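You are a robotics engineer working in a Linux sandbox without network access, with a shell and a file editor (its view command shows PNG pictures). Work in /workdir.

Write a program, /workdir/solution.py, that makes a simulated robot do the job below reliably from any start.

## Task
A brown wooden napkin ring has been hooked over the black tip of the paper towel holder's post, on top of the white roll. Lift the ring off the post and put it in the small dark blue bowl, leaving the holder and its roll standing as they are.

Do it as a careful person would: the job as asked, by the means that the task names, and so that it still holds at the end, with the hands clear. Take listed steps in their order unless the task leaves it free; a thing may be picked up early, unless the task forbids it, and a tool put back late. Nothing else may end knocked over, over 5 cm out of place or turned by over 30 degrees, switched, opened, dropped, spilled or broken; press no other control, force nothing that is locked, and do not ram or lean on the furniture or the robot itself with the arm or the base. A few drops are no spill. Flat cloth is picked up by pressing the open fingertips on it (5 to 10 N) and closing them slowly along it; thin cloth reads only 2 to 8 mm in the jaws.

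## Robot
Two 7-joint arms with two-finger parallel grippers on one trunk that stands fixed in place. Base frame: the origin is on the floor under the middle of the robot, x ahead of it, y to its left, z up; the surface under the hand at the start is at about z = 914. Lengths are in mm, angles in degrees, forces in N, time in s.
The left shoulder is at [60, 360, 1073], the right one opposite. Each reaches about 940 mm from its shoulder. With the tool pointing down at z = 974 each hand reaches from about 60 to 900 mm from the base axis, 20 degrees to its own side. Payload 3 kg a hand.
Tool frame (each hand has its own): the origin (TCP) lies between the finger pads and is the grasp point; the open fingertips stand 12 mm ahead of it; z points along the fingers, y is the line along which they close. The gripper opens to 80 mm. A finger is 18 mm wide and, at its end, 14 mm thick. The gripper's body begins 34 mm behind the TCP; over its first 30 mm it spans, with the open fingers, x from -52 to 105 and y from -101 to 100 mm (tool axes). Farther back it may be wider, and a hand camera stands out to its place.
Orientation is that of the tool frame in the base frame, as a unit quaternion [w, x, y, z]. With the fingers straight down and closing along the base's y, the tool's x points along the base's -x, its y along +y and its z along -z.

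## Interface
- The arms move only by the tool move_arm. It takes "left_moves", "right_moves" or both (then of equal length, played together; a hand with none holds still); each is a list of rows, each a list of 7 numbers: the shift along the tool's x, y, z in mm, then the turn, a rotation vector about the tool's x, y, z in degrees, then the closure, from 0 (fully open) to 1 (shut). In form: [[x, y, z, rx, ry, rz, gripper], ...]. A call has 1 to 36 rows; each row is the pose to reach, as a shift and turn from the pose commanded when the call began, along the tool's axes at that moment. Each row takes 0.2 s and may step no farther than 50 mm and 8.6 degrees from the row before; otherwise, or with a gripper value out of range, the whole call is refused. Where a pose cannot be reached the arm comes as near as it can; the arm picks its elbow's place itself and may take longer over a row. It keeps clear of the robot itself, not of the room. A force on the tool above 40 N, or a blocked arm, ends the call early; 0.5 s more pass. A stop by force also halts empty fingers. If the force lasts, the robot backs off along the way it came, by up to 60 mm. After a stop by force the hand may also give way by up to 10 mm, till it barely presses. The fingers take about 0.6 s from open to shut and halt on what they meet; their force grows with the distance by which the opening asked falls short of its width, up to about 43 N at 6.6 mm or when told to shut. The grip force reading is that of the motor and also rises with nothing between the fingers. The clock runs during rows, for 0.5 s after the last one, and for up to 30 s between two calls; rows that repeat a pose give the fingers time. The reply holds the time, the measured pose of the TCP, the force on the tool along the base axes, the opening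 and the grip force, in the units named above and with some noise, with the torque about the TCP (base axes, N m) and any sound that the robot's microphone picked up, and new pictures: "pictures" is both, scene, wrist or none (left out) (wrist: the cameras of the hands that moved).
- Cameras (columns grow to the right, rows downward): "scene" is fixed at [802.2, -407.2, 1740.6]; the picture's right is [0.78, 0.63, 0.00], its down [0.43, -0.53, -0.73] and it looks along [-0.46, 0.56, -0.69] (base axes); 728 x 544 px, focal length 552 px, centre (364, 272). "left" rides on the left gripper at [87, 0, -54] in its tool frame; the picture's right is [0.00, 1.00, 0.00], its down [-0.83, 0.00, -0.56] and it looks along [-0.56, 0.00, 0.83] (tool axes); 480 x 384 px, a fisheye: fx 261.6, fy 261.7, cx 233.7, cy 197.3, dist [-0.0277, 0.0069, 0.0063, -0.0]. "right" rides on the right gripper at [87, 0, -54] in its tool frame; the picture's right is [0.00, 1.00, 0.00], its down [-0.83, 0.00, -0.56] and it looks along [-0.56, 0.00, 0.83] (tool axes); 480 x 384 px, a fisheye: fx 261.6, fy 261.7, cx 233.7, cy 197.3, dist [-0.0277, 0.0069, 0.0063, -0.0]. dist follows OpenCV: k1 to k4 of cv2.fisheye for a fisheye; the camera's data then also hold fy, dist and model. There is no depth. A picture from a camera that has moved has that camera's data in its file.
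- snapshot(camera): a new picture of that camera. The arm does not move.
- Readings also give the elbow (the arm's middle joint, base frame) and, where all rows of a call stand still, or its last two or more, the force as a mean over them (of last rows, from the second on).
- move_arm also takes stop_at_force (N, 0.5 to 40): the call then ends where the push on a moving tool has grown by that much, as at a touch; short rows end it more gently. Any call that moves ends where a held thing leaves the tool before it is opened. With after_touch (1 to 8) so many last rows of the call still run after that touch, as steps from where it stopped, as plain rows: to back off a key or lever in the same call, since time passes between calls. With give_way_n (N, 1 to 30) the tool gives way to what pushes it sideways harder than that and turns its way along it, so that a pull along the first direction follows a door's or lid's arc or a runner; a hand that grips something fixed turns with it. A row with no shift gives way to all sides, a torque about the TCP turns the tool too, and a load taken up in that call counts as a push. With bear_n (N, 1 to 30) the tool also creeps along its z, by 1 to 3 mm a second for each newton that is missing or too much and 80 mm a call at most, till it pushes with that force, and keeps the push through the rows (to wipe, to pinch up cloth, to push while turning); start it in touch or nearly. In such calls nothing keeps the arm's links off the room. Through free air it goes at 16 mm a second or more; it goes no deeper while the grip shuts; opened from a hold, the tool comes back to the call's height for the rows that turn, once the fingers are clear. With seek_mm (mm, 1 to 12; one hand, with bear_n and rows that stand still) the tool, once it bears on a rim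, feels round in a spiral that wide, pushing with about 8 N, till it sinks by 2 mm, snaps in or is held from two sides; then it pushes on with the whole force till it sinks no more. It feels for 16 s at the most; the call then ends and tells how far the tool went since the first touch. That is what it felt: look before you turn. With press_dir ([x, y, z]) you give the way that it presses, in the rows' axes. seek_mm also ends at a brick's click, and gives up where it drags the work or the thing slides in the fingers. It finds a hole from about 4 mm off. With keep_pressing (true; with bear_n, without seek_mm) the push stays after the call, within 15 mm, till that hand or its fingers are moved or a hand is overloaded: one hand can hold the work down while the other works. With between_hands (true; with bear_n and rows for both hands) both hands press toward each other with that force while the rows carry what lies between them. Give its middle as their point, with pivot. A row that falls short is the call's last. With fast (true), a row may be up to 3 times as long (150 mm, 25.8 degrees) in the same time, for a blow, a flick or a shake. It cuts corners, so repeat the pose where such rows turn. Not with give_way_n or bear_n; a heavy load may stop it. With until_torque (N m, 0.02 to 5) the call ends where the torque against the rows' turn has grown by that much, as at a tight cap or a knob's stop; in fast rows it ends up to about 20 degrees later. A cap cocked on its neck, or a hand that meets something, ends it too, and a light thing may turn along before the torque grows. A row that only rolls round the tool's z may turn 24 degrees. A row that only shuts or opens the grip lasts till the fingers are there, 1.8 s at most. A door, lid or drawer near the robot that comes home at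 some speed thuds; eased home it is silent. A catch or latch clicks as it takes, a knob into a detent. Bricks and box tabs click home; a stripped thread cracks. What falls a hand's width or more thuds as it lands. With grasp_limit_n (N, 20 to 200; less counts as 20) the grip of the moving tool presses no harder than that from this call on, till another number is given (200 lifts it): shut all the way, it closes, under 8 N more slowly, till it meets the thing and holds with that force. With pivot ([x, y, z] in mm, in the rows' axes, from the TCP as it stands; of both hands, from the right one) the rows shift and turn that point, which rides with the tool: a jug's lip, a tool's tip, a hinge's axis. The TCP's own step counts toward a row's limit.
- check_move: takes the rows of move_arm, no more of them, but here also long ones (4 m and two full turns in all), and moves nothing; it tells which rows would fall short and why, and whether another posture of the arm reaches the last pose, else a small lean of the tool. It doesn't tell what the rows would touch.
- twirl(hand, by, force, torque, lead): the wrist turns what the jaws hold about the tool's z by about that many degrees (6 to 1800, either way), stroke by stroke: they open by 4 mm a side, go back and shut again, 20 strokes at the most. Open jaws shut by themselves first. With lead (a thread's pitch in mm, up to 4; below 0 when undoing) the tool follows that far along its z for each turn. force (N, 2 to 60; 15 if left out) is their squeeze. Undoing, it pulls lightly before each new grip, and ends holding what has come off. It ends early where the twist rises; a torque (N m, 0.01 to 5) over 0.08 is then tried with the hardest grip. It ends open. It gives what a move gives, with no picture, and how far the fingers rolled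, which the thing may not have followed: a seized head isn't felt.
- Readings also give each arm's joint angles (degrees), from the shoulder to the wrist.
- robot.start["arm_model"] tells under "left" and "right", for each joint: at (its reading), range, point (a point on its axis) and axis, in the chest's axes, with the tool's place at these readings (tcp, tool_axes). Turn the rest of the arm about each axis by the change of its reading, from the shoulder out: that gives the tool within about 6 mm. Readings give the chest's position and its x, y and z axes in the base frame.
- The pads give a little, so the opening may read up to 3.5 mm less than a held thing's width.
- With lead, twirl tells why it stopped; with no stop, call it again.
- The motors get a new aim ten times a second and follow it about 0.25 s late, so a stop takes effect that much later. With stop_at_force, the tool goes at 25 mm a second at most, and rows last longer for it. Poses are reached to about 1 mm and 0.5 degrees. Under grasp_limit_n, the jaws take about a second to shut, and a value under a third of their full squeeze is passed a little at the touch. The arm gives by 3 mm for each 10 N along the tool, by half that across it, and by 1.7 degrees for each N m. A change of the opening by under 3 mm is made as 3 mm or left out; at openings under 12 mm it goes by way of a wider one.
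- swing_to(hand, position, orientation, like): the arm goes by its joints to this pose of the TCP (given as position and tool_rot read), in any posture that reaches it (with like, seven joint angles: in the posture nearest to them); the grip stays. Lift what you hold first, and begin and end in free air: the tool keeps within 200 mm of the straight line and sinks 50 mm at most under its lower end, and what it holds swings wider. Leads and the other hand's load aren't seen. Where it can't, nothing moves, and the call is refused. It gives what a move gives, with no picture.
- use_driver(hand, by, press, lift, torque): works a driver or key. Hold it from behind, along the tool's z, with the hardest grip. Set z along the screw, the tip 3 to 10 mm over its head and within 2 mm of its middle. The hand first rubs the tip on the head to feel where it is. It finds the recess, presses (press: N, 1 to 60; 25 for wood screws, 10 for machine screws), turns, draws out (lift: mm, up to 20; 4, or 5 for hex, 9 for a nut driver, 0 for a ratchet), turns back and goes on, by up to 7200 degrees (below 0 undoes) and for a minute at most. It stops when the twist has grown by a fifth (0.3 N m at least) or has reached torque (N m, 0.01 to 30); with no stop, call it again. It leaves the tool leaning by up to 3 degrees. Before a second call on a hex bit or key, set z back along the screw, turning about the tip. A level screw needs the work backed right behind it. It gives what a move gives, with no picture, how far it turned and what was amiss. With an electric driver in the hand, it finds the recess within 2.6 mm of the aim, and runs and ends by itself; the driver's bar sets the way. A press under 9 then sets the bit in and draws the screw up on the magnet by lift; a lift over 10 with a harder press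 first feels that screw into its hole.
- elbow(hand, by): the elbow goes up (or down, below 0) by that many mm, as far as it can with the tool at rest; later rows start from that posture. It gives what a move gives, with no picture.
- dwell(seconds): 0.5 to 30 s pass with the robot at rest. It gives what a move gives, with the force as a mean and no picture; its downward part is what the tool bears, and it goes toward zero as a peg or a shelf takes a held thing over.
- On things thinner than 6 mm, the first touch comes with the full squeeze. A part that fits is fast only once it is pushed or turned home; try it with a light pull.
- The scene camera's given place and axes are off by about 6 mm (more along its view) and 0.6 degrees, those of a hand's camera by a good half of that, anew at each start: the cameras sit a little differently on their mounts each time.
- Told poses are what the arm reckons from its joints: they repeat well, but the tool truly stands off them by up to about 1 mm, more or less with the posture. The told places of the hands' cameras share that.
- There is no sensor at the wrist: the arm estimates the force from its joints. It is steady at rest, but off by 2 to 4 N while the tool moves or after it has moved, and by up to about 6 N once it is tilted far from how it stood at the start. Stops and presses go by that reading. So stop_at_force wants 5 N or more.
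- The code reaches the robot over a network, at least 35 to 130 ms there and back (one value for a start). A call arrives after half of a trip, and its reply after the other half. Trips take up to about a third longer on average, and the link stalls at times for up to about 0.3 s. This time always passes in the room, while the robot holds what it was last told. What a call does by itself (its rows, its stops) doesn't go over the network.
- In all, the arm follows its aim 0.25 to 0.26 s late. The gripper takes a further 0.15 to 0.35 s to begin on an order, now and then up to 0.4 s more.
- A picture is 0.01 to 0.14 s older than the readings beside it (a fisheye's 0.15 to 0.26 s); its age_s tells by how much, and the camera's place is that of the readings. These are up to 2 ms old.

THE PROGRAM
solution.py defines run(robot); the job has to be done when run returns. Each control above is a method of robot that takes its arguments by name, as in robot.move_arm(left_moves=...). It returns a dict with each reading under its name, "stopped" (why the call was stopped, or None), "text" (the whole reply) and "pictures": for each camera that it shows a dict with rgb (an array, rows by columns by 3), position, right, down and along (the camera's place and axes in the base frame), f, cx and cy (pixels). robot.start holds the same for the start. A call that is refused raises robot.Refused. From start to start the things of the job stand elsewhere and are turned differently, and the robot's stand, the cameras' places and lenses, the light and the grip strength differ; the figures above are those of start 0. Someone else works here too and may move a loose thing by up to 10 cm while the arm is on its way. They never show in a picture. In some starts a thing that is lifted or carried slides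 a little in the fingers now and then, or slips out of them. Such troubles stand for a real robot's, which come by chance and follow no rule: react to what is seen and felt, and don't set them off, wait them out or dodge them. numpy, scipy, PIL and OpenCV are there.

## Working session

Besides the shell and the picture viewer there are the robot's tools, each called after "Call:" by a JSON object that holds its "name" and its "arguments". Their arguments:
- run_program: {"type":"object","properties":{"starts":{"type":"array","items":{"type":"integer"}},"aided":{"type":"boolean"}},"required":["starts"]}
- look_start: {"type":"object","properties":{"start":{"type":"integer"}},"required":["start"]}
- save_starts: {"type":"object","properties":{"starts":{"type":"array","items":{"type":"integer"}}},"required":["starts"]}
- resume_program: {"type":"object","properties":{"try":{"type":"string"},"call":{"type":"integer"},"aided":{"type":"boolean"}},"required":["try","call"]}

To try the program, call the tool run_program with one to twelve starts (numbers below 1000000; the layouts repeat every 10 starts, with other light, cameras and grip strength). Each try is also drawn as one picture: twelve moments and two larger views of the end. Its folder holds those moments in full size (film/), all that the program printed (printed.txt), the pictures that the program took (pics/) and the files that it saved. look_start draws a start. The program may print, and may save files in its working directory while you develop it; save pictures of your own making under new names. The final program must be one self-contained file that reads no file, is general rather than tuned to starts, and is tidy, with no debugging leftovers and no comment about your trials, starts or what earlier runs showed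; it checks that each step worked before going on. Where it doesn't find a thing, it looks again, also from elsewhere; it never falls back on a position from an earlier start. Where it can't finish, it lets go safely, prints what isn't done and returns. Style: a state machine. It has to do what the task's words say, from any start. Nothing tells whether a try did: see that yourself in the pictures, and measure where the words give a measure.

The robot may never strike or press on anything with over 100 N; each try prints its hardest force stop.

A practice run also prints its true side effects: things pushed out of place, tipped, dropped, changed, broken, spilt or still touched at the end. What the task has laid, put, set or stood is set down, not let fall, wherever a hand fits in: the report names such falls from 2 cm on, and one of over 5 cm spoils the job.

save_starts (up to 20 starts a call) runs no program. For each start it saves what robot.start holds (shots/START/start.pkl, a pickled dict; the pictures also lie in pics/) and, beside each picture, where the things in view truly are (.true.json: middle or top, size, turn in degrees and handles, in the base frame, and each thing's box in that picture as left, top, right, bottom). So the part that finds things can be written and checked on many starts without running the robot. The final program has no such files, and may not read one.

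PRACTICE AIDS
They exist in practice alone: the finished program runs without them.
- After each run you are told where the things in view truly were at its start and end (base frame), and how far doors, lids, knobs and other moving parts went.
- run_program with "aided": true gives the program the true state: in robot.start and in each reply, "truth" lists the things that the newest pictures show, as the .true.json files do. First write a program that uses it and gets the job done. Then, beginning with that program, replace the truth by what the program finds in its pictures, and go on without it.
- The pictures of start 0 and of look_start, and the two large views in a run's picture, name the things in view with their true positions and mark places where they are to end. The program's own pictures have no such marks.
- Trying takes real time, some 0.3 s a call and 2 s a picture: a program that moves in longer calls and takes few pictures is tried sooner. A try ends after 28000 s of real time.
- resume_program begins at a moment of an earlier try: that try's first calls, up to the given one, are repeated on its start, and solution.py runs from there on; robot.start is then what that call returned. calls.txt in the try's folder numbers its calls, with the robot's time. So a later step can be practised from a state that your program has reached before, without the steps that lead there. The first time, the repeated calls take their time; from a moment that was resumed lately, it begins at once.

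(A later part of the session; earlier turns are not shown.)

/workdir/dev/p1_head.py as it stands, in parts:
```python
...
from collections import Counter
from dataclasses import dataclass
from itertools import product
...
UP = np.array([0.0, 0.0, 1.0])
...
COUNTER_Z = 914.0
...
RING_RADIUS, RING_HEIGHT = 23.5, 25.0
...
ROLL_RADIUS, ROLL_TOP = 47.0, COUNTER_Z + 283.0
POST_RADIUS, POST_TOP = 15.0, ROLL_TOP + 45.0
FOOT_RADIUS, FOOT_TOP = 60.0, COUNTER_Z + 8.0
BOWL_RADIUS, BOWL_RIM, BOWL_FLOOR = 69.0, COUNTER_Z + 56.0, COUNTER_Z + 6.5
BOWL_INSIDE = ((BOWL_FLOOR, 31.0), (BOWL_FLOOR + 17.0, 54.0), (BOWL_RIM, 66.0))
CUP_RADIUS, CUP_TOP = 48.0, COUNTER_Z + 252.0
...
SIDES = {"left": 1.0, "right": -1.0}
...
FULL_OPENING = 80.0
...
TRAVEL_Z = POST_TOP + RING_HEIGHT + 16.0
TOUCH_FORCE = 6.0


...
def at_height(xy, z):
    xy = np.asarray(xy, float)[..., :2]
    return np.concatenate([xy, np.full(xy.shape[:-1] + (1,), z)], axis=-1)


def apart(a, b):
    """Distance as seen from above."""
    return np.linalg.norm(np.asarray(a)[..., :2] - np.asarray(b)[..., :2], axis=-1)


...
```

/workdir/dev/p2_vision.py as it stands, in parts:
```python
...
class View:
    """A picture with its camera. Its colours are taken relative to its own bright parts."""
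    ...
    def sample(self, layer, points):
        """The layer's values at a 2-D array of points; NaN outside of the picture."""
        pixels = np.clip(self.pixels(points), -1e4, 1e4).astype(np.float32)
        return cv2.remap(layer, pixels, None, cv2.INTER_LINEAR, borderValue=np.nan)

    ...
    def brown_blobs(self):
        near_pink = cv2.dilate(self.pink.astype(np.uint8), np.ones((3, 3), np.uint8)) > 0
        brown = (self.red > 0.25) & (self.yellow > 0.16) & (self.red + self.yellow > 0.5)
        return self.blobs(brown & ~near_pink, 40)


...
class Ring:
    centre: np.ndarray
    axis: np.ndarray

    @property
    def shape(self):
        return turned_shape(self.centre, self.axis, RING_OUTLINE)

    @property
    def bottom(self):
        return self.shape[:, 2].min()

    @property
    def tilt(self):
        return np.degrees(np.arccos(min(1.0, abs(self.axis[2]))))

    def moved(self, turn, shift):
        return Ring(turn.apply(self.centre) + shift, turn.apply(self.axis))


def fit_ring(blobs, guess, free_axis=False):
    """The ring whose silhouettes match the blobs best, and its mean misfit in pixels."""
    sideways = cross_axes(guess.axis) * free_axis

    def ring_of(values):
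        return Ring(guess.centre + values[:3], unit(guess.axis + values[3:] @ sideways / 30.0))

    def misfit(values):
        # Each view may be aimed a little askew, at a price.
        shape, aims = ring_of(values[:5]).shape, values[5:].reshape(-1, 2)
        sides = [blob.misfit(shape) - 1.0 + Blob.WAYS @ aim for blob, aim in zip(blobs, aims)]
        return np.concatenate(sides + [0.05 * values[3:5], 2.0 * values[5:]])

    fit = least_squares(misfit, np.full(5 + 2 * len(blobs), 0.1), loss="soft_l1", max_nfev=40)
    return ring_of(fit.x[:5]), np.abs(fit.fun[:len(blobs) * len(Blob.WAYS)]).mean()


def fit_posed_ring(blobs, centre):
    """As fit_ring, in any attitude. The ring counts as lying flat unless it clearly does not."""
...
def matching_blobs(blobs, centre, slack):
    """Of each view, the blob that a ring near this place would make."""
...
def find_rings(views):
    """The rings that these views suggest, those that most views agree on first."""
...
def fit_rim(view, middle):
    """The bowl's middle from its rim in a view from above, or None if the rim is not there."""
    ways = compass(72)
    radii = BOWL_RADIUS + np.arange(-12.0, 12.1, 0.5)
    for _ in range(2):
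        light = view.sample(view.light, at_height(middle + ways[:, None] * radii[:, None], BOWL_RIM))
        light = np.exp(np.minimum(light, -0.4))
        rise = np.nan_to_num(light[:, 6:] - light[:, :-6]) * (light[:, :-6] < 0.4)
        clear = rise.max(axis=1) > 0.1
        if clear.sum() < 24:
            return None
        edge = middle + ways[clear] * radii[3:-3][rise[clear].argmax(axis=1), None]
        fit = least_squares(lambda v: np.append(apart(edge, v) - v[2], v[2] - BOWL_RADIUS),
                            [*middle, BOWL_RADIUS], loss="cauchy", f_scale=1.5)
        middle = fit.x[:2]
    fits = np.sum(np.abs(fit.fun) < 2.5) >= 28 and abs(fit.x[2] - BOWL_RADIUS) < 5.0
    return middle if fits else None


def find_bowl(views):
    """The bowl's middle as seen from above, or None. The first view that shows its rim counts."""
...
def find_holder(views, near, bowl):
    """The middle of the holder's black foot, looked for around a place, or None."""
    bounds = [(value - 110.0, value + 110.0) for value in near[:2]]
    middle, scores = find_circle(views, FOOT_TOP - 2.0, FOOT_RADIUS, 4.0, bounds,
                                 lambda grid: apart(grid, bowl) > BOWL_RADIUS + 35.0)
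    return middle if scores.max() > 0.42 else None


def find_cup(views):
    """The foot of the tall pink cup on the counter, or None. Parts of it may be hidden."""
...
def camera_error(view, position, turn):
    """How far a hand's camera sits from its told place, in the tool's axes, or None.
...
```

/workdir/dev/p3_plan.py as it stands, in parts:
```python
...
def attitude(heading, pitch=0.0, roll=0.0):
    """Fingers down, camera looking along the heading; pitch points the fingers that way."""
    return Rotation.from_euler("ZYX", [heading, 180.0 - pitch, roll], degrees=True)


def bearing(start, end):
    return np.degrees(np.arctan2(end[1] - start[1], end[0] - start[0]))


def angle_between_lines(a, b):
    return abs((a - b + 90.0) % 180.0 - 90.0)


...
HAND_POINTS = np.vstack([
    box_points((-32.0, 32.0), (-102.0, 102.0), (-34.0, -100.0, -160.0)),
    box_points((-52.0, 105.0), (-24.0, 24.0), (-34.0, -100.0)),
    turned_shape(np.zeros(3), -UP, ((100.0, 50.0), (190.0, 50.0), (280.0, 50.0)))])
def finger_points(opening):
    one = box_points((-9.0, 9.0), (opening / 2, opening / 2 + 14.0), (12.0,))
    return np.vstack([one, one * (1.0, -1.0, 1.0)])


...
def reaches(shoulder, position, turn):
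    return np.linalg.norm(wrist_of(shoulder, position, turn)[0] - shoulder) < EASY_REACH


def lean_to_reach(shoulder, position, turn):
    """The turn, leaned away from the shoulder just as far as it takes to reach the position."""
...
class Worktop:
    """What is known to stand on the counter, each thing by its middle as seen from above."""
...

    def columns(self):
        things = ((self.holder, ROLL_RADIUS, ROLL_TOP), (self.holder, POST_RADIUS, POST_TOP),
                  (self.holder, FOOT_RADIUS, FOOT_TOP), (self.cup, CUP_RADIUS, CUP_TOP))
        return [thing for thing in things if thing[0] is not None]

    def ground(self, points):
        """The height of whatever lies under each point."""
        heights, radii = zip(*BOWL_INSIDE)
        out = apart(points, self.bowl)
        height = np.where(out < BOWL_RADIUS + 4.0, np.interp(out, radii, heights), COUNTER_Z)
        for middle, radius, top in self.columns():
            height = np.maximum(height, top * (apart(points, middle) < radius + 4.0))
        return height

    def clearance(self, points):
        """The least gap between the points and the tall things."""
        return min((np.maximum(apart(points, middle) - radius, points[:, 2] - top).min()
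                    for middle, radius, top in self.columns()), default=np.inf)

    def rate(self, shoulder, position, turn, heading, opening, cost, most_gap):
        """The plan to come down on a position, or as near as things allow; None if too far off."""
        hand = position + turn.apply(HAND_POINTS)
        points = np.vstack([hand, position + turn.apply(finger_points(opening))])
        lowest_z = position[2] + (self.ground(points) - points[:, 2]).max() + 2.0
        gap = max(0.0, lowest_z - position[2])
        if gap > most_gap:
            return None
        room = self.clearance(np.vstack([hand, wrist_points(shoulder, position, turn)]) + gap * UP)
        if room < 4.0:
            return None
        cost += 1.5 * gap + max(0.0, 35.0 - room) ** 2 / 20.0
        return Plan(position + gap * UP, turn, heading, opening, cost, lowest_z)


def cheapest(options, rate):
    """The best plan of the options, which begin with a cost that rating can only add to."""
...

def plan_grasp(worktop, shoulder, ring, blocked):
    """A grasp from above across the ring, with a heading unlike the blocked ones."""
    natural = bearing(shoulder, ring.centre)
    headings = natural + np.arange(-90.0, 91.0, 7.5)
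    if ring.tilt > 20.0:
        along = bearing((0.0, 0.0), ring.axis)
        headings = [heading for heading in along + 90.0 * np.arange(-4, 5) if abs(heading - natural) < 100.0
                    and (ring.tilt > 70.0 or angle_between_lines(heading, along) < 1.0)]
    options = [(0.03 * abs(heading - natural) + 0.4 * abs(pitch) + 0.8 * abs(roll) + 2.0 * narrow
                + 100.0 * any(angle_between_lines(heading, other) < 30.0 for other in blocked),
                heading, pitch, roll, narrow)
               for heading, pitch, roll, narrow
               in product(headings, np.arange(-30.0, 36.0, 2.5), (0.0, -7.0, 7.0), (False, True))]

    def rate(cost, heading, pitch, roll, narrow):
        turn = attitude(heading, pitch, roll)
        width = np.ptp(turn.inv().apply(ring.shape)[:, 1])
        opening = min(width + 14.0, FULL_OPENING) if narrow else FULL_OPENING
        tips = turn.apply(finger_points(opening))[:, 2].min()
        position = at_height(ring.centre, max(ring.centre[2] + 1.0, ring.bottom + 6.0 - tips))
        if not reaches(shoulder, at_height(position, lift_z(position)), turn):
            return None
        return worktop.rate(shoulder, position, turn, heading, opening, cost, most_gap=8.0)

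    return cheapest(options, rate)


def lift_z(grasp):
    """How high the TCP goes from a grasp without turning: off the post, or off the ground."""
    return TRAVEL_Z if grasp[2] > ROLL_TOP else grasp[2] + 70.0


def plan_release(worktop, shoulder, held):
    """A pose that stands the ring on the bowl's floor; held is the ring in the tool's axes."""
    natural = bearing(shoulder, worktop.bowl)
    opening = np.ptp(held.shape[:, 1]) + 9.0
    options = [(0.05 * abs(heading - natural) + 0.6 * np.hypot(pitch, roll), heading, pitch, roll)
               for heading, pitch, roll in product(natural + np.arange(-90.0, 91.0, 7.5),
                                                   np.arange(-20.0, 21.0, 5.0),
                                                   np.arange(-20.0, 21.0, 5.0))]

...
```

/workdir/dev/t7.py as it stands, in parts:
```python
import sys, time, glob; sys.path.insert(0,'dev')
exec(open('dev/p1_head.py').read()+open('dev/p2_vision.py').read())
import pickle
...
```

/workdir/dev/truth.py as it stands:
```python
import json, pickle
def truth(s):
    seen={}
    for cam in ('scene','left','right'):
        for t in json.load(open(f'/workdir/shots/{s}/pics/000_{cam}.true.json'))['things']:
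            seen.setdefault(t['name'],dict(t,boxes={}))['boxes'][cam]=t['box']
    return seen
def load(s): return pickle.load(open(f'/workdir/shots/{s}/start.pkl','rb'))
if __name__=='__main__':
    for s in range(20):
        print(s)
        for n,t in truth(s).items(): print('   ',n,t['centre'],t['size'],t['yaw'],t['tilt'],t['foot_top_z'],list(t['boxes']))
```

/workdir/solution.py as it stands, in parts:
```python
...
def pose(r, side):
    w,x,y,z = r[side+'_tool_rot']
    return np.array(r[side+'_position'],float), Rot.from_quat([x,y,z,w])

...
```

```bash
cd /workdir; python3 - <<'E'
import re
p=open('dev/p3_plan.py').read()
old=p[p.index('def plan_grasp'):]
new='''def plan_grasp(worktop, shoulder, ring, blocked):
    """A grasp from above across the ring, with a heading unlike the blocked ones."""
    natural = bearing(shoulder, ring.centre)
    headings = natural + np.arange(-90.0, 91.0, 7.5)
    if ring.tilt > 20.0:
        # The pads must meet the wall squarely or, if the ring lies on its side, the two faces.
        spacing = 90.0 if ring.tilt > 70.0 else 180.0
        headings = bearing((0.0, 0.0), ring.axis) + spacing * np.arange(-4, 5)
        headings = headings[np.abs(headings - natural) < 100.0]
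    options = [(0.03 * abs(heading - natural) + 0.4 * abs(pitch) + 0.8 * abs(roll) + 2.0 * narrow
                + 100.0 * any(angle_between_lines(heading, other) < 30.0 for other in blocked),
                heading, pitch, roll, narrow)
               for heading, pitch, roll, narrow
               in product(headings, np.arange(-30.0, 36.0, 2.5), (0.0, -7.0, 7.0), (False, True))]

    def rate(cost, heading, pitch, roll, narrow):
        turn = attitude(heading, pitch, roll)
        width = ring.seen_from(0.0, turn).width
        opening = min(width + 14.0, FULL_OPENING) if narrow else FULL_OPENING
        tips = turn.apply(finger_points(opening))[:, 2].min()
        position = at_height(ring.centre, max(ring.centre[2] + 1.0, ring.bottom + 6.0 - tips))
        if not reaches(shoulder, position + LIFT * UP, turn):
            return None
        return worktop.rate(shoulder, position, turn, heading, opening, cost, most_gap=8.0)

    return cheapest(options, rate)


def plan_release(worktop, shoulder, held):
    """A pose that stands the ring on the bowl's floor; held is the ring in the tool's axes."""
    natural = bearing(shoulder, worktop.bowl)
    leans = np.arange(-20.0, 21.0, 5.0)
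    options = [(0.05 * abs(heading - natural) + 0.6 * np.hypot(pitch, roll), heading, pitch, roll)
               for heading, pitch, roll
               in product(natural + np.arange(-90.0, 91.0, 7.5), leans, leans)]

    def rate(cost, heading, pitch, roll):
        turn = attitude(heading, pitch, roll)
        hanging = held.carried(0.0, turn)
        position = at_height(worktop.bowl - hanging.centre[:2], BOWL_FLOOR - hanging.bottom)
        if not reaches(shoulder, position + LIFT * UP, turn):
            return None
        return worktop.rate(shoulder, position, turn, heading, held.width + 9.0, cost, most_gap=14.0)

    return cheapest(options, rate)


'''
p=p.replace(old,new)
open('dev/p3_plan.py','w').write(p)

p=open('dev/p2_vision.py').read()
old=p[p.index('    def moved(self'):p.index('def fit_ring')]
new='''    @property
    def width(self):
        """Its extent along y: between the jaws, if the ring is given in the tool's axes."""
        return np.ptp(self.shape[:, 1])

    def seen_from(self, position, turn):
        """The ring in the axes of a tool at that pose."""
        return Ring(turn.inv().apply(self.centre - position), turn.inv().apply(self.axis))

    def carried(self, position, turn):
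        """A ring in the tool's axes, in the base frame with the tool at that pose."""
        return Ring(turn.apply(self.centre) + position, turn.apply(self.axis))


'''
p=p.replace(old,new)
open('dev/p2_vision.py','w').write(p)

p=open('dev/p1_head.py').read()
p=p.replace('''TOUCH_FORCE = 6.0
''','''LIFT = 55.0  # straight up from a grasp, this frees the ring from the post
TOUCH_FORCE, BUMP_FORCE = 6.0, 10.0
''')
open('dev/p1_head.py','w').write(p)
E
cat > dev/p4_job.py <<'E'
# ---------------------------------------------------------------------------------- moving

class Rig:
    """The robot with its latest readings and its cameras."""

    def __init__(self, robot):
        self.robot = robot
        self.reading = robot.start
        self.arms = {side: Arm(self, side) for side in SIDES}

    def view(self, camera):
        """That camera's picture in the latest reading."""
        picture = self.reading["pictures"][camera]
        return self.arms[camera].view(picture) if camera in self.arms else View(picture)

    def look(self, camera):
        self.reading = {**self.reading, **self.robot.snapshot(camera=camera)}
        return self.view(camera)


class Arm:
    """One arm. Its moves tell whether they ran to their end."""

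    MOST_ROWS = 34

    def __init__(self, rig, side):
        self.rig, self.side = rig, side
        self.opening = FULL_OPENING
        self.camera_errors = []
        start = rig.reading
        self.shoulder = (np.array(start["chest position"])
                         + np.array(start["arm_model"][side]["point"][0]) @ start["chest axes"])

    @property
    def position(self):
        return np.array(self.rig.reading[f"{self.side}_position"], float)

    @property
    def turn(self):
        return Rotation.from_quat(np.roll(self.rig.reading[f"{self.side}_tool_rot"], -1))

    @property
    def width(self):
        return self.rig.reading[f"{self.side}_width"]

    @property
    def holds(self):
        """Whether something as thick as the ring keeps the jaws from shutting."""
        return self.opening == 0.0 and self.width > RING_HEIGHT - 8.0

    def view(self, picture):
        """A view from this hand, with the camera's place corrected by the sight of the fingers."""
        if self.width > FULL_OPENING - 1.0 and len(self.camera_errors) < 3:
            error = camera_error(View(picture), self.position, self.turn)
            if error is not None:
                self.camera_errors.append(error)
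        error = np.median(self.camera_errors, axis=0) if self.camera_errors else np.zeros(3)
        return View(picture, self.turn.apply(error))

    def look(self):
        return self.rig.look(self.side)

    def play(self, steps, **options):
        closure = 1.0 - self.opening / FULL_OPENING
        rows = [[*map(float, step), float(closure)] for step in steps]
        self.rig.reading = self.rig.robot.move_arm(**{f"{self.side}_moves": rows}, **options)
        return self.rig.reading["stopped"] is None

    def grip(self, opening):
        if opening != self.opening:
            self.opening = opening
            self.play(np.zeros((2, 6)))

    def move(self, position, turn, step=28.0, force=None):
        """Go straight to a pose at about so many mm a row, or feel the way up to a force."""
        options = {} if force is None else {"stop_at_force": force}
        while True:
            way = np.concatenate([self.turn.inv().apply(position - self.position),
                                  (self.turn.inv() * turn).as_rotvec(degrees=True)])
            count = int(max(np.linalg.norm(way[:3]) / step, np.linalg.norm(way[3:]) / 5.2)) + 1
            shares = np.arange(1, count + 1) / count
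            if force is None:
                shares = 0.5 - 0.5 * np.cos(np.pi * shares)
            before = self.position
            if not self.play(np.outer(shares[:self.MOST_ROWS], way), **options):
                return False
            if count <= self.MOST_ROWS or np.linalg.norm(self.position - before) < 10.0:
                return np.linalg.norm(self.position - position) < 12.0

    def reach(self, position, turn, **options):
        """As move, but leaning the hand where the arm would fall short."""
        return self.move(position, lean_to_reach(self.shoulder, position, turn), **options)

    def rise(self):
        """Go straight up until clear of all things; the first part gently and without turning."""
        for z in (min(self.position[2] + LIFT, TRAVEL_Z), TRAVEL_Z):
            if self.position[2] < z - 5.0 and not self.reach(at_height(self.position, z), self.turn):
                return False
        return True

    def fly(self, position, turn):
        """Go up, then across to a position that is at least as high."""
        return self.rise() and self.reach(position, turn)

    def come_over(self, plan, height, **options):
        """Go to that height over a planned pose; by way of the top, unless nearly in line."""
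        position = plan.position + height * UP
        turn = lean_to_reach(self.shoulder, self.position, plan.turn)
        if apart(self.position, position) > 15.0 or (turn * self.turn.inv()).magnitude() > 0.15:
            if not self.fly(at_height(position, max(position[2], TRAVEL_Z)), plan.turn):
                return False
            if position[2] >= TRAVEL_Z:
                return True
        return self.reach(position, plan.turn, **options)


# ------------------------------------------------------------------------------------- job

class Job:
    """The state machine. Each state is a method that returns the next one, or None at the end."""

    MOST_VISITS = 8
    # Where a hand looks from for what is missing: x, y toward its own side, z, heading inward.
    LOOKOUTS = ((420.0, 150.0, 1380.0, 15.0), (520.0, 40.0, 1330.0, 10.0),
                (330.0, 90.0, 1340.0, -10.0), (560.0, 230.0, 1300.0, 45.0))

    def __init__(self, robot):
        self.rig = Rig(robot)
        self.worktop = Worktop()
        self.views = [self.rig.view(camera) for camera in (*SIDES, "scene")]
        self.arm = None         # the working arm, once chosen
        self.plan = None        # the grasp or the release that the hand is heading for
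        self.ring = None        # the ring where it lies, or where it was taken from
        self.held = None        # the ring in the tool's axes, since it was grasped
        self.grasp = None       # the plan by which it was grasped
        self.blocked = []       # headings at which a grasp has failed
        self.was_set_down = False
        self.trouble = None

    def run(self):
        visits = Counter()
        state = self.survey
        while state is not None:
            visits[state] += 1
            if visits[state] > self.MOST_VISITS:
                state = self.fail(f"the step '{state.__name__}' kept failing")
            print(f"{self.rig.reading['time_s']:5.1f} s  {state.__name__}")
            try:
                state = state()
            except self.rig.robot.Refused as refusal:
                state = None if self.trouble else self.fail(f"a move was refused ({refusal})")
        print(f"Not done: {self.trouble}." if self.trouble else "Done: the ring lies in the bowl.")

    def fail(self, trouble):
        self.trouble = trouble
        return self.give_up

    # Looking

    def look_all(self, arm):
        """New views from all cameras, that hand's first."""
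        self.views = [arm.look(), self.other(arm).look(), self.rig.look("scene")]
        return self.views

    def look_around(self):
        """Yields the latest views, and then views from one lookout after another."""
        yield self.views
        for arm in [self.arm] if self.arm else self.rig.arms.values():
            self.park(self.other(arm))
            own = SIDES[arm.side]
            for x, y, z, heading in self.LOOKOUTS:
                arm.fly(np.array([x, own * y, z]), attitude(-own * heading))
                yield self.look_all(arm)

    def other(self, arm):
        return next(other for other in self.rig.arms.values() if other is not arm)

    def park(self, arm):
        """Draw a hand back toward the trunk, from where its camera overlooks the counter."""
        own = SIDES[arm.side]
        beside = 200.0 if self.worktop.holder is None else own * self.worktop.holder[1] + 140.0
        position = np.array([250.0, own * np.clip(beside, 180.0, 280.0), 1470.0])
        if np.linalg.norm(position - arm.position) > 40.0:
            arm.fly(position, attitude(-own * 25.0, 8.0))

    def note_things(self, views):
        """Bring the worktop up to date; tells whether the bowl was seen."""
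        top = self.worktop
        bowl, cup = find_bowl(views), find_cup(views)
        top.bowl = top.bowl if bowl is None else bowl
        top.cup = top.cup if cup is None else cup
        if self.held is not None:
            holder = find_holder(views, top.holder, top.bowl)
            if holder is not None and apart(holder, top.holder) > 30.0:
                top.holder = holder
        return bowl is not None

    def note_ring(self, ring):
        """Until it is first taken, the ring also shows where the holder stands."""
        self.ring = ring
        if self.held is None:
            self.worktop.holder = ring.centre[:2]

    def note_hold(self, view):
        """Note how the ring sits between the fingers, as it may have slid."""
        arm = self.arm
        expected = self.held.carried(arm.position, arm.turn)
        blobs = matching_blobs(view.brown_blobs(), expected.centre, 25.0)
        for free_axis in (False, True) if blobs else ():
            ring, misfit = fit_ring(blobs, expected, free_axis)
            if misfit < 2.5 and np.linalg.norm(ring.centre - arm.position) < 35.0:
                self.held = ring.seen_from(arm.position, arm.turn)
                break

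    def in_bowl(self, ring):
        return apart(ring.centre, self.worktop.bowl) < 45.0 and ring.centre[2] < BOWL_RIM

E
cat > dev/p5_states.py <<'E'
    # States

    def survey(self):
        """Find the bowl, and the ring in at least two views."""
        earlier = []
        for views in self.look_around():
            rings = [ring for ring, blobs in find_rings(views + earlier) if len(blobs) > 1]
            if self.note_things(views) and rings:
                self.note_ring(rings[0])
                return self.finish if self.was_set_down and self.in_bowl(rings[0]) else self.choose
            earlier.append(views[0])
        return self.fail("the ring or the bowl was not found")

    def choose(self):
        """Choose the hand that best takes the ring and gets it to the bowl."""
        choices = []
        for arm in self.rig.arms.values():
            grasp = plan_grasp(self.worktop, arm.shoulder, self.ring, self.blocked)
            release = grasp and plan_release(
                self.worktop, arm.shoulder, self.ring.seen_from(grasp.position, grasp.turn))
            if release:
                choices.append((grasp.cost + release.cost, arm, grasp))
        if not choices:
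            return self.fail("no hand can get at both the ring and the bowl")
        _, self.arm, self.plan = min(choices, key=lambda choice: choice[0])
        self.park(self.other(self.arm))
        return self.approach

    def approach(self):
        """Come down toward the ring in stages, each time measuring it and planning anew."""
        arm, sightings = self.arm, []
        top = TRAVEL_Z - self.plan.position[2]
        for height in ([top] if top > 150.0 else []) + [100.0, 50.0]:
            # Low down there may be things that the plan knows nothing of.
            force = BUMP_FORCE if self.plan.position[2] + height < ROLL_TOP else None
            if not arm.come_over(self.plan, height, force=force):
                return self.avoid
            views = [arm.look()] if sightings else self.look_all(arm)
            if not sightings:
                self.note_things(views)
            blobs = matching_blobs(views[0].brown_blobs(), self.ring.centre, 25.0)
            if not blobs:
                return self.withdraw
            sightings = sightings[-1:] + blobs
            self.note_ring(fit_posed_ring(sightings, self.ring.centre)[0])
            self.plan = plan_grasp(self.worktop, arm.shoulder, self.ring, self.blocked)
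            if self.plan is None:
                return self.withdraw
        return self.enclose

    def enclose(self):
        """Lower the open fingers around the ring, and see that it lies between them."""
        arm, plan = self.arm, self.plan
        arm.grip(plan.opening)
        if not (arm.come_over(plan, 45.0) and arm.move(plan.position, plan.turn, 5.0, TOUCH_FORCE)):
            return self.avoid
        blobs = matching_blobs(arm.look().brown_blobs(), self.ring.centre, 15.0)
        if not blobs or apart(fit_ring(blobs, self.ring)[0].centre, self.ring.centre) > 6.0:
            return self.withdraw
        return self.close

    def close(self):
        """Shut the fingers; they must halt at the ring's width."""
        arm = self.arm
        arm.grip(0.0)
        held = self.ring.seen_from(arm.position, arm.turn)
        if not arm.holds or abs(arm.width - held.width) > 12.0:
            return self.avoid
        self.held, self.grasp, self.was_set_down = held, self.plan, False
        return self.lift

    def lift(self):
        """Draw the ring straight up, off the post. If it snags, it is lowered again."""
        arm, plan = self.arm, self.plan
        if arm.move(plan.position + LIFT * UP, plan.turn, 5.0, BUMP_FORCE):
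            self.blocked = []
            return self.carry
        if not arm.holds:
            return self.withdraw
        arm.move(plan.position, plan.turn, 2.0, TOUCH_FORCE)
        return self.avoid

    def carry(self):
        """Bring the ring over the bowl, and find the bowl again from there."""
        arm = self.arm
        self.plan = plan_release(self.worktop, arm.shoulder, self.held)
        if self.plan is None:
            return self.fail("the hand does not fit into the bowl where it stands")
        arm.fly(at_height(self.plan.position, TRAVEL_Z), self.plan.turn)
        self.look_all(arm)
        for views in self.look_around():
            if not arm.holds:
                return self.withdraw
            if self.note_things(views):
                self.note_hold(views[0])
                return self.lower
        return self.fail("the bowl was not found again")

    def lower(self):
        """Come down into the bowl in stages, each time checking the bowl's rim and the hold."""
        arm = self.arm
        for height in (160.0, 70.0, None):
            self.plan = plan_release(self.worktop, arm.shoulder, self.held)
            if self.plan is None:
                return self.carry
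            if height is None:
                return self.touch_down
            arrived = arm.come_over(self.plan, height)
            view = arm.look()
            if not arm.holds:
                return self.withdraw
            bowl = fit_rim(view, self.worktop.bowl)
            if not arrived or bowl is None:
                return self.carry
            self.worktop.bowl = bowl
            self.note_hold(view)

    def touch_down(self):
        """Feel for the bowl's floor, and check that it is the floor that the ring has come to."""
        arm, plan = self.arm, self.plan
        near = arm.come_over(plan, 18.0, step=12.0)
        if near:
            floor = at_height(plan.position, max(plan.position[2] - 6.0, plan.lowest_z))
            arm.move(floor, plan.turn, 1.5, TOUCH_FORCE)
        view = arm.look()
        if not arm.holds:
            self.was_set_down = near
            return self.withdraw
        self.note_hold(view)
        ring = self.held.carried(arm.position, arm.turn)
        there = fit_rim(view, self.worktop.bowl) is not None and self.in_bowl(ring)
        return self.release if there and ring.bottom < BOWL_FLOOR + 16.0 else self.carry

    def release(self):
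        """Open just enough to let go without touching the bowl."""
        self.arm.grip(max(self.plan.opening, self.arm.width + 9.0))
        self.was_set_down = True
        return self.withdraw

    def avoid(self):
        """This grasp did not work: the next one comes at the ring another way."""
        self.blocked.append(self.plan.heading)
        self.arm.grip(self.plan.opening)
        return self.withdraw

    def withdraw(self):
        """Take the empty hand up, clear of all things, and look at what there is now."""
        self.arm.rise()
        self.arm.grip(FULL_OPENING)
        self.look_all(self.arm)
        return self.survey

    def finish(self):
        """The ring is in the bowl and the hands are clear; see that the holder still stands."""
        for views in self.look_around():
            if find_holder(views, self.worktop.holder, self.worktop.bowl) is not None:
                return None
        return self.fail("the ring is in the bowl, but the holder was not seen standing")

    def give_up(self):
        """Put a ring that is still held back where it was taken, and take the hand away."""
        arm = self.arm
        if arm is not None:
            if arm.holds and self.grasp is not None:
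                place = self.ring.centre - self.grasp.turn.apply(self.held.centre)
                arm.come_over(replace(self.grasp, position=place), LIFT)
                arm.move(place, self.grasp.turn, 1.5, TOUCH_FORCE)
                arm.grip(self.grasp.opening)
            arm.rise()


def run(robot):
    Job(robot).run()
E
sed -i 's/^from dataclasses import dataclass$/from dataclasses import dataclass, replace/' dev/p1_head.py
cat > dev/devtail.py <<'E'


# ---- dev logging
import pickle as _pk
_run = run
class _Log:
    def __init__(s, robot):
        s._r = robot; s.start = robot.start; s.Refused = robot.Refused; s.log = [('start', {}, robot.start)]; s.n = 0
        s.f = open('trace.txt', 'w')
    def __getattr__(s, name):
        fn = getattr(s._r, name)
        def call(**kw):
            r = fn(**kw); s.log.append((name, kw, r)); s.n += 1
            side = 'left' if 'left_moves' in kw else 'right'
            rows = kw.get(side + '_moves')
            print(s.n, name, kw.get('camera') or (side, len(rows or ()), kw.get('stop_at_force')), r.get('time_s'), r.get(side + '_position'), r.get(side + '_force'), r.get(side + '_width'), r.get('stopped'), file=s.f)
            return r
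        return call
def _traced(name):
    fn = globals()[name]
    def wrap(*a, **k):
        out = fn(*a, **k)
        o = out
        if isinstance(o, Plan): o = ('plan', o.position, (o.turn.as_euler('ZYX', degrees=True)), 'up', o.turn.apply(UP), round(o.opening), round(o.cost, 1), round(o.lowest_z))
        if name == 'find_rings': o = [(r.centre, round(r.tilt), len(b)) for r, b in o]
        print('     ', name, o, file=_L.f)
        return out
    globals()[name] = wrap
def run(robot):
    global _L
    np.set_printoptions(precision=1, suppress=True, linewidth=200)
    _L = _Log(robot)
    for n in ('plan_grasp', 'plan_release', 'find_rings', 'find_bowl', 'find_cup', 'find_holder', 'fit_rim', 'camera_error'): _traced(n)
    for n in ('note_ring', 'note_hold'):
        def mk(fn, n):
            def w(self, x):
                fn(self, x); r = self.ring if n == 'note_ring' else self.held
                print('     ', n, r.centre, r.axis * 100, file=_L.f)
            return w
        setattr(Job, n, mk(getattr(Job, n), n))
    global print
    _p = print
    def print(*a, file=None, **k):
        if file is None: _p('==', *a, file=_L.f)
        _p(*a, file=file, **k)
    try:
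        _hook(_L) if '_hook' in globals() else None
        _run(_L)
    finally:
        _L.f.close(); _pk.dump(_L.log, open('log.pkl', 'wb'))
E
cat > dev/build.sh <<'E'
#!/bin/bash
cd /workdir
cat dev/p1_head.py dev/p2_vision.py dev/p3_plan.py dev/p4_job.py dev/p5_states.py > dev/final.py
cp dev/final.py solution.py
for f in "$@"; do cat $f >> solution.py; done
python3 -m pyflakes dev/final.py 2>/dev/null; python3 -c "import ast;ast.parse(open('solution.py').read())"; awk 'length>100{print FILENAME": "FNR" too long"}' dev/final.py; wc -l dev/final.py
E
chmod +x dev/build.sh; dev/build.sh dev/devtail.py
cat > dev/t4.py <<'E'
import sys, time; sys.path.insert(0,'dev')
exec(open('dev/final.py').read())
from truth import *
np.set_printoptions(precision=1,suppress=True,linewidth=200)
CUP={0:(668,-90),1:(868,-140),2:(735,-90),3:(738,-140),4:(704,-90),5:(789,-140),6:(808,-190),7:(734,-140),8:(680,-148),9:(806,-140)}
def pp(p): return None if p is None else (p.position.round().tolist(),round(p.heading),(p.turn.apply(UP)*57).round().tolist(),round(p.opening),round(p.cost,1),round(p.lowest_z))
for s in range(20):
    d=load(s); T=truth(s); t0=time.time()
    V=[View(d['pictures'][c]) for c in ('left','right','scene')]
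    rs=find_rings(V); rc=np.array(T['napkin ring']['centre']); bc=np.array(T['dark blue bowl']['centre'][:2]); t1=time.time()
    b=find_bowl(V); t2=time.time(); c=find_cup(V)
    print(s,rs[0][0].centre-rc,[ (len(n),int(np.linalg.norm(r.centre-rc)),round(r.tilt)) for r,n in rs[:5]],'bowl',None if b is None else b-bc,'cup',None if c is None else c-CUP[s%10],f'{t1-t0:.1f} {t2-t1:.1f} {time.time()-t2:.1f}')
    if s<10:
        W=Worktop(); W.holder=rc[:2]; W.bowl=bc; W.cup=np.array(CUP[s]); ring=Ring(rc.astype(float),UP)
        for sh in ([60,360,1073.],[60,-360,1073.]):
            sh=np.array(sh); t0=time.time(); g=plan_grasp(W,sh,ring,[]); r=g and plan_release(W,sh,ring.seen_from(g.position,g.turn))
            print('      ',sh[1],pp(g),pp(r),f'{time.time()-t0:.1f}')
E
python3 dev/t4.py
```

```text
dev/final.py: 291 too long
dev/final.py: 555 too long
dev/final.py: 656 too long
949 dev/final.py
0 [-1.7 -3.   2.8] [(3, 4, 0), (1, 258, 34), (1, 608, 0), (1, 432, 63)] bowl [-2.  -4.2] cup [ 3.4 -3. ] 1.1 0.1 0.0
       360.0 ([560.0, 140.0, 1221.0], -24, [3.0, 6.0, -57.0], 80, np.float64(36.2), 1217) ([448.0, -57.0, 948.0], -47, [0.0, -0.0, -57.0], 59, np.float64(0.0), 945) 3.6
       -360.0 ([560.0, 140.0, 1222.0], 22, [6.0, 10.0, -56.0], 80, np.float64(41.1), 1218) ([448.0, -55.0, 951.0], 38, [0.0, 0.0, -57.0], 59, np.float64(0.0), 946) 1.7
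1 [-4.2 -5.   5.2] [(3, 8, 0), (1, 640, 90), (1, 316, 86), (1, 542, 0)] bowl [  2.7 -12.1] cup [-3.5 -4.6] 3.1 0.1 0.0
       360.0 ([610.0, 90.0, 1221.0], -26, [3.0, 6.0, -57.0], 80, np.float64(36.2), 1217) ([670.0, -106.0, 948.0], -75, [4.0, 6.0, -57.0], 59, np.float64(7.0), 948) 3.4
       -360.0 ([610.0, 90.0, 1223.0], 39, [5.0, 13.0, -55.0], 80, np.float64(43.1), 1218) ([671.0, -102.0, 951.0], 23, [0.0, 0.0, -57.0], 59, np.float64(0.0), 946) 1.8
2 [-0.9 -1.9  1.1] [(3, 2, 0), (1, 310, 36)] bowl [-3.  -3.1] cup [-1.5 -5.5] 2.1 0.1 0.0
       360.0 ([610.0, 140.0, 1221.0], -22, [-3.0, -6.0, -57.0], 80, np.float64(36.2), 1217) ([482.0, -59.0, 948.0], -45, [0.0, -0.0, -57.0], 59, np.float64(0.0), 945) 3.5
       -360.0 ([610.0, 140.0, 1223.0], 42, [10.0, 18.0, -53.0], 80, np.float64(47.6), 1219) ([486.0, -54.0, 954.0], 36, [0.0, 0.0, -57.0], 59, np.float64(0.0), 946) 1.6
3 [-0.4  3.2 -3.7] [(3, 4, 0), (1, 287, 83), (1, 274, 49), (1, 520, 87)] bowl [-3.5  9. ] cup [5.4 0.3] 3.5 0.1 0.0
       360.0 ([610.0, 90.0, 1221.0], -26, [3.0, 6.0, -57.0], 80, np.float64(36.2), 1217) ([549.0, -106.0, 948.0], -44, [0.0, -0.0, -57.0], 59, np.float64(0.0), 945) 3.6
       -360.0 ([610.0, 90.0, 1223.0], 39, [5.0, 13.0, -55.0], 80, np.float64(43.1), 1218) ([550.0, -104.0, 951.0], 27, [0.0, 0.0, -57.0], 59, np.float64(0.0), 946) 2.0
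4 [-4.3 -2.6  4.9] [(3, 7, 0), (1, 253, 41)] bowl [ 3.9 -2.6] cup [ 0.  -6.2] 1.8 0.1 0.0
       360.0 ([560.0, 140.0, 1221.0], -24, [3.0, 6.0, -57.0], 80, np.float64(36.2), 1217) ([528.0, -36.0, 948.0], -48, [0.0, -0.0, -57.0], 59, np.float64(0.4), 945) 3.7
       -360.0 ([560.0, 140.0, 1222.0], 22, [6.0, 10.0, -56.0], 80, np.float64(41.1), 1218) ([528.0, -34.0, 951.0], 35, [0.0, 0.0, -57.0], 59, np.float64(0.0), 946) 1.9
5 [ 5.9  3.3 -6.2] [(3, 9, 0), (1, 350, 85)] bowl [-2.9 -0.5] cup [ 7.8 -2.9] 2.2 0.1 0.0
       360.0 ([560.0, 90.0, 1221.0], -28, [-3.0, -6.0, -57.0], 80, np.float64(36.2), 1217) ([653.0, -97.0, 950.0], -37, [-1.0, 7.0, -57.0], 59, np.float64(4.8), 950) 3.7
       -360.0 ([560.0, 90.0, 1221.0], 27, [-1.0, 7.0, -57.0], 80, np.float64(36.9), 1217) ([654.0, -92.0, 948.0], 17, [0.0, 0.0, -57.0], 59, np.float64(0.4), 945) 2.4
6 [-2.7  0.3  3.3] [(3, 4, 0), (1, 323, 59), (1, 339, 88), (1, 428, 56), (1, 317, 84)] bowl [-5.   1.2] cup [ 3.8 -3.6] 2.0 0.1 0.0
       360.0 ([610.0, 40.0, 1221.0], -30, [3.0, 6.0, -57.0], 80, np.float64(36.2), 1217) ([522.0, -121.0, 948.0], -61, [0.0, -0.0, -57.0], 59, np.float64(0.8), 945) 3.0
       -360.0 ([610.0, 40.0, 1221.0], -1, [3.0, 7.0, -57.0], 80, np.float64(37.5), 1217) ([521.0, -120.0, 948.0], 27, [0.0, 0.0, -57.0], 59, np.float64(0.0), 945) 2.2
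7 [-1.7 -0.7  4. ] [(3, 4, 0), (1, 308, 82)] bowl [0.8 4.9] cup [ 1.2 -2.3] 0.8 0.1 0.0
       360.0 ([560.0, 90.0, 1221.0], -28, [-3.0, -6.0, -57.0], 80, np.float64(36.2), 1217) ([512.0, -85.0, 948.0], -44, [0.0, -0.0, -57.0], 59, np.float64(0.2), 945) 3.3
       -360.0 ([560.0, 90.0, 1221.0], 27, [-1.0, 7.0, -57.0], 80, np.float64(36.9), 1217) ([513.0, -82.0, 948.0], 31, [0.0, 0.0, -57.0], 59, np.float64(0.0), 945) 2.2
8 [ -2.1 -11.    3.4] [(3, 11, 0), (1, 323, 66), (1, 451, 36)] bowl [-7.1 -6.5] cup [ -2.9 -11.3] 2.8 0.1 0.0
       360.0 ([610.0, 40.0, 1221.0], -30, [3.0, 6.0, -57.0], 80, np.float64(36.2), 1217) ([516.0, -117.0, 948.0], -39, [0.0, -0.0, -57.0], 59, np.float64(0.8), 945) 2.8
       -360.0 ([610.0, 40.0, 1221.0], -1, [3.0, 7.0, -57.0], 80, np.float64(37.5), 1217) ([515.0, -116.0, 948.0], 28, [0.0, 0.0, -57.0], 59, np.float64(0.0), 945) 2.1
9 [-6.  -1.2  3.2] [(3, 6, 0), (1, 371, 83), (1, 432, 68)] bowl [-7.8  1.8] cup [-1.2 -7.5] 2.3 0.1 0.0
       360.0 ([610.0, 90.0, 1221.0], -26, [3.0, 6.0, -57.0], 80, np.float64(36.2), 1217) ([558.0, -108.0, 948.0], -43, [0.0, -0.0, -57.0], 59, np.float64(0.0), 945) 3.1
       -360.0 ([610.0, 90.0, 1223.0], 39, [5.0, 13.0, -55.0], 80, np.float64(43.1), 1218) ([559.0, -106.0, 951.0], 27, [0.0, 0.0, -57.0], 59, np.float64(0.0), 946) 1.7
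10 [-1.7 -3.7  5.5] [(3, 6, 0), (1, 253, 34), (1, 364, 84), (1, 246, 87), (1, 112, 0)] bowl [-3.3 -6.9] cup [-3. -0.] 2.8 0.1 0.0
11 [-2.   1.6  1.7] [(3, 3, 0), (1, 224, 50), (1, 293, 54)] bowl [-5.1  1.3] cup [-2.2  3.2] 1.6 0.1 0.0
12 [  5.8   0.8 -11.7] [(3, 13, 0), (1, 359, 43)] bowl [-4.9  3.3] cup [-15.4   0.5] 1.4 0.1 0.0
13 [ 5.4  8.  -2.5] [(3, 9, 0), (1, 271, 63), (1, 475, 47)] bowl [-0.1 -7.4] cup [ 2.5 -2.7] 2.3 0.1 0.0
14 [ 1.2 -0.9 -1.5] [(3, 2, 0), (1, 319, 73), (1, 306, 80), (1, 493, 0)] bowl [-5.3  1.1] cup [ 1.6 -4.9] 1.9 0.1 0.0
15 [-7.3 -2.4  7.2] [(3, 10, 0), (1, 481, 42), (1, 518, 69)] bowl [-2.6 -2.6] cup [-7.7  4. ] 1.3 0.1 0.0
16 [ 5.2 -4.1  6.7] [(3, 9, 0), (1, 324, 60), (1, 519, 0)] bowl [-1.9 -3.3] cup [ 6.5 -6.7] 2.0 0.1 0.0
17 [ 2.8 -0.6 -6.6] [(3, 7, 0), (1, 643, 65)] bowl [1.6 4.5] cup [  6.5 -11. ] 1.5 0.1 0.0
18 [ 2.7 -1.8 -1.5] [(3, 3, 0), (1, 284, 47), (1, 194, 65)] bowl [-0.2 -2.4] cup [ 5.6 -3.1] 2.1 0.1 0.0
19 [-3.6 -0.6  2.7] [(3, 4, 0), (1, 682, 0)] bowl [-4.  -0.1] cup [-1.8 -2.7] 0.5 0.1 0.0
```

```bash
cd /workdir; python3 - <<'E'
p=open('dev/p3_plan.py').read()
old=p[p.index('    def columns(self):'):p.index('    def rate(self')]
new='''    def ground(self, points):
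        """The height of whatever lies under each point."""
        heights, radii = zip(*BOWL_INSIDE)
        out = apart(points, self.bowl)
        height = np.where(out < BOWL_RADIUS + 4.0, np.interp(out, radii, heights), COUNTER_Z)
        for radius, top in ((FOOT_RADIUS, FOOT_TOP), (ROLL_RADIUS, ROLL_TOP), (POST_RADIUS, POST_TOP)):
            height = np.maximum(height, top * (apart(points, self.holder) < radius + 4.0))
        return height

    def clearance(self, points):
        """The least gap between the points and the tall things."""
        tall = ((self.holder, ROLL_RADIUS, ROLL_TOP), (self.cup, CUP_RADIUS, CUP_TOP))
        return min(np.maximum(apart(points, middle) - radius, points[:, 2] - top).min()
                   for middle, radius, top in tall if middle is not None)

'''
p=p.replace(old,new)
p=p.replace('''        for radius, top in ((FOOT_RADIUS, FOOT_TOP), (ROLL_RADIUS, ROLL_TOP), (POST_RADIUS, POST_TOP)):
''','''        for top, radius in HOLDER_OUTLINE:
''')
p=p.replace('''        hand = position + turn.apply(HAND_POINTS)
        points = np.vstack([hand, position + turn.apply(finger_points(opening))])
''','''        hand = position + turn.apply(HAND_POINTS)
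        fingers = position + turn.apply(finger_points(opening))
        points = np.vstack([hand, fingers])
''')
p=p.replace('''        return worktop.rate(shoulder, position, turn, heading, held.width + 9.0, cost, most_gap=14.0)
''','''        opening = held.width + 9.0
        return worktop.rate(shoulder, position, turn, heading, opening, cost, most_gap=14.0)
''')
p=p.replace('''        fingers = position + turn.apply(finger_points(opening))
        points = np.vstack([hand, fingers])
''','''        points = np.vstack([hand, position + turn.apply(finger_points(opening))])
''')
open('dev/p3_plan.py','w').write(p)
p=open('dev/p1_head.py').read()
p=p.replace('''BOWL_RADIUS, BOWL_RIM''','''HOLDER_OUTLINE = ((FOOT_TOP, FOOT_RADIUS), (ROLL_TOP, ROLL_RADIUS), (POST_TOP, POST_RADIUS))
BOWL_RADIUS, BOWL_RIM''',1)
open('dev/p1_head.py','w').write(p)
p=open('dev/p5_states.py').read()
p=p.replace('''                choices.append((grasp.cost + release.cost, arm, grasp))
''','''                # The nearer arm has more ways into a bowl that has been moved meanwhile.
                cost = grasp.cost + release.cost + 0.2 * apart(arm.shoulder, self.worktop.bowl)
                choices.append((cost, arm, grasp))
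''')
open('dev/p5_states.py','w').write(p)
p=open('dev/p2_vision.py').read()
p=p.replace('''        light = view.sample(view.light, at_height(middle + ways[:, None] * radii[:, None], BOWL_RIM))
        light = np.exp(np.minimum(light, -0.4))
''','''        spokes = at_height(middle + ways[:, None] * radii[:, None], BOWL_RIM)
        light = np.exp(np.minimum(view.sample(view.light, spokes), -0.4))
''')
open('dev/p2_vision.py','w').write(p)
p=open('dev/p4_job.py').read()
p=p.replace('''        """Go straight up until clear of all things; the first part gently and without turning."""
        for z in (min(self.position[2] + LIFT, TRAVEL_Z), TRAVEL_Z):
            if self.position[2] < z - 5.0 and not self.reach(at_height(self.position, z), self.turn):
                return False
        return True
''','''        """Go straight up until clear of all things, the first part by itself."""
        heights = (min(self.position[2] + LIFT, TRAVEL_Z), TRAVEL_Z)
        return all(self.position[2] > z - 5.0 or self.reach(at_height(self.position, z), self.turn)
                   for z in heights)
''')
open('dev/p4_job.py','w').write(p)
E
dev/build.sh dev/devtail.py; python3 dev/t4.py | grep 360
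```

```text
948 dev/final.py
       360.0 ([560.0, 140.0, 1214.0], -24, [0.0, -0.0, -57.0], 80, np.float64(0.0), 1211) ([447.0, -58.0, 943.0], -47, [0.0, -0.0, -57.0], 56, np.float64(7.3), 943) 0.2
       -360.0 ([560.0, 140.0, 1216.0], 45, [9.0, 9.0, -56.0], 80, np.float64(5.0), 1213) ([448.0, -57.0, 945.0], 38, [0.0, 0.0, -57.0], 56, np.float64(0.0), 944) 0.1
       360.0 ([610.0, 90.0, 1214.0], -26, [0.0, -0.0, -57.0], 80, np.float64(0.0), 1211) ([669.0, -106.0, 945.0], -120, [5.0, 9.0, -56.0], 56, np.float64(13.5), 945) 0.5
       -360.0 ([610.0, 90.0, 1216.0], 39, [10.0, 8.0, -56.0], 80, np.float64(5.0), 1213) ([670.0, -104.0, 945.0], 23, [0.0, 0.0, -57.0], 56, np.float64(0.0), 944) 0.1
       360.0 ([610.0, 140.0, 1214.0], -22, [0.0, -0.0, -57.0], 80, np.float64(0.0), 1211) ([483.0, -58.0, 943.0], -45, [0.0, -0.0, -57.0], 56, np.float64(7.3), 943) 0.2
       -360.0 ([610.0, 140.0, 1217.0], 42, [14.0, 13.0, -54.0], 80, np.float64(9.3), 1214) ([485.0, -56.0, 948.0], 36, [0.0, 0.0, -57.0], 56, np.float64(0.0), 944) 0.3
       360.0 ([610.0, 90.0, 1214.0], -26, [0.0, -0.0, -57.0], 80, np.float64(0.0), 1211) ([548.0, -107.0, 943.0], -44, [0.0, -0.0, -57.0], 56, np.float64(7.3), 943) 0.2
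       -360.0 ([610.0, 90.0, 1216.0], 39, [10.0, 8.0, -56.0], 80, np.float64(5.0), 1213) ([549.0, -106.0, 945.0], 27, [0.0, 0.0, -57.0], 56, np.float64(0.0), 944) 0.1
       360.0 ([560.0, 140.0, 1214.0], -24, [0.0, -0.0, -57.0], 80, np.float64(0.0), 1211) ([527.0, -37.0, 943.0], -48, [0.0, -0.0, -57.0], 56, np.float64(7.6), 943) 0.2
       -360.0 ([560.0, 140.0, 1216.0], 45, [9.0, 9.0, -56.0], 80, np.float64(5.0), 1213) ([528.0, -36.0, 945.0], 35, [0.0, 0.0, -57.0], 56, np.float64(0.0), 944) 0.1
       360.0 ([560.0, 90.0, 1214.0], -28, [0.0, -0.0, -57.0], 80, np.float64(0.0), 1211) ([654.0, -95.0, 947.0], -37, [-1.0, 7.0, -57.0], 56, np.float64(14.1), 947) 0.6
       -360.0 ([560.0, 90.0, 1215.0], 42, [4.0, 3.0, -57.0], 80, np.float64(2.0), 1212) ([655.0, -94.0, 943.0], 17, [0.0, 0.0, -57.0], 56, np.float64(3.7), 943) 0.0
       360.0 ([610.0, 40.0, 1214.0], -30, [0.0, -0.0, -57.0], 80, np.float64(0.0), 1211) ([521.0, -122.0, 943.0], -54, [0.0, -0.0, -57.0], 56, np.float64(7.8), 943) 0.2
       -360.0 ([610.0, 40.0, 1215.0], 36, [4.0, 3.0, -57.0], 80, np.float64(2.0), 1212) ([521.0, -122.0, 943.0], 27, [0.0, 0.0, -57.0], 56, np.float64(3.3), 943) 0.0
       360.0 ([560.0, 90.0, 1214.0], -28, [0.0, -0.0, -57.0], 80, np.float64(0.0), 1211) ([513.0, -84.0, 943.0], -52, [0.0, -0.0, -57.0], 56, np.float64(7.6), 943) 0.2
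       -360.0 ([560.0, 90.0, 1215.0], 42, [4.0, 3.0, -57.0], 80, np.float64(2.0), 1212) ([513.0, -84.0, 943.0], 31, [0.0, 0.0, -57.0], 56, np.float64(3.3), 943) 0.0
       360.0 ([610.0, 40.0, 1214.0], -30, [0.0, -0.0, -57.0], 80, np.float64(0.0), 1211) ([515.0, -118.0, 943.0], -39, [0.0, -0.0, -57.0], 56, np.float64(7.7), 943) 0.2
       -360.0 ([610.0, 40.0, 1215.0], 36, [4.0, 3.0, -57.0], 80, np.float64(2.0), 1212) ([515.0, -118.0, 943.0], 28, [0.0, 0.0, -57.0], 56, np.float64(3.3), 943) 0.0
       360.0 ([610.0, 90.0, 1214.0], -26, [0.0, -0.0, -57.0], 80, np.float64(0.0), 1211) ([557.0, -109.0, 943.0], -43, [0.0, -0.0, -57.0], 56, np.float64(7.3), 943) 0.2
       -360.0 ([610.0, 90.0, 1216.0], 39, [10.0, 8.0, -56.0], 80, np.float64(5.0), 1213) ([558.0, -108.0, 945.0], 27, [0.0, 0.0, -57.0], 56, np.float64(0.0), 944) 0.1
```

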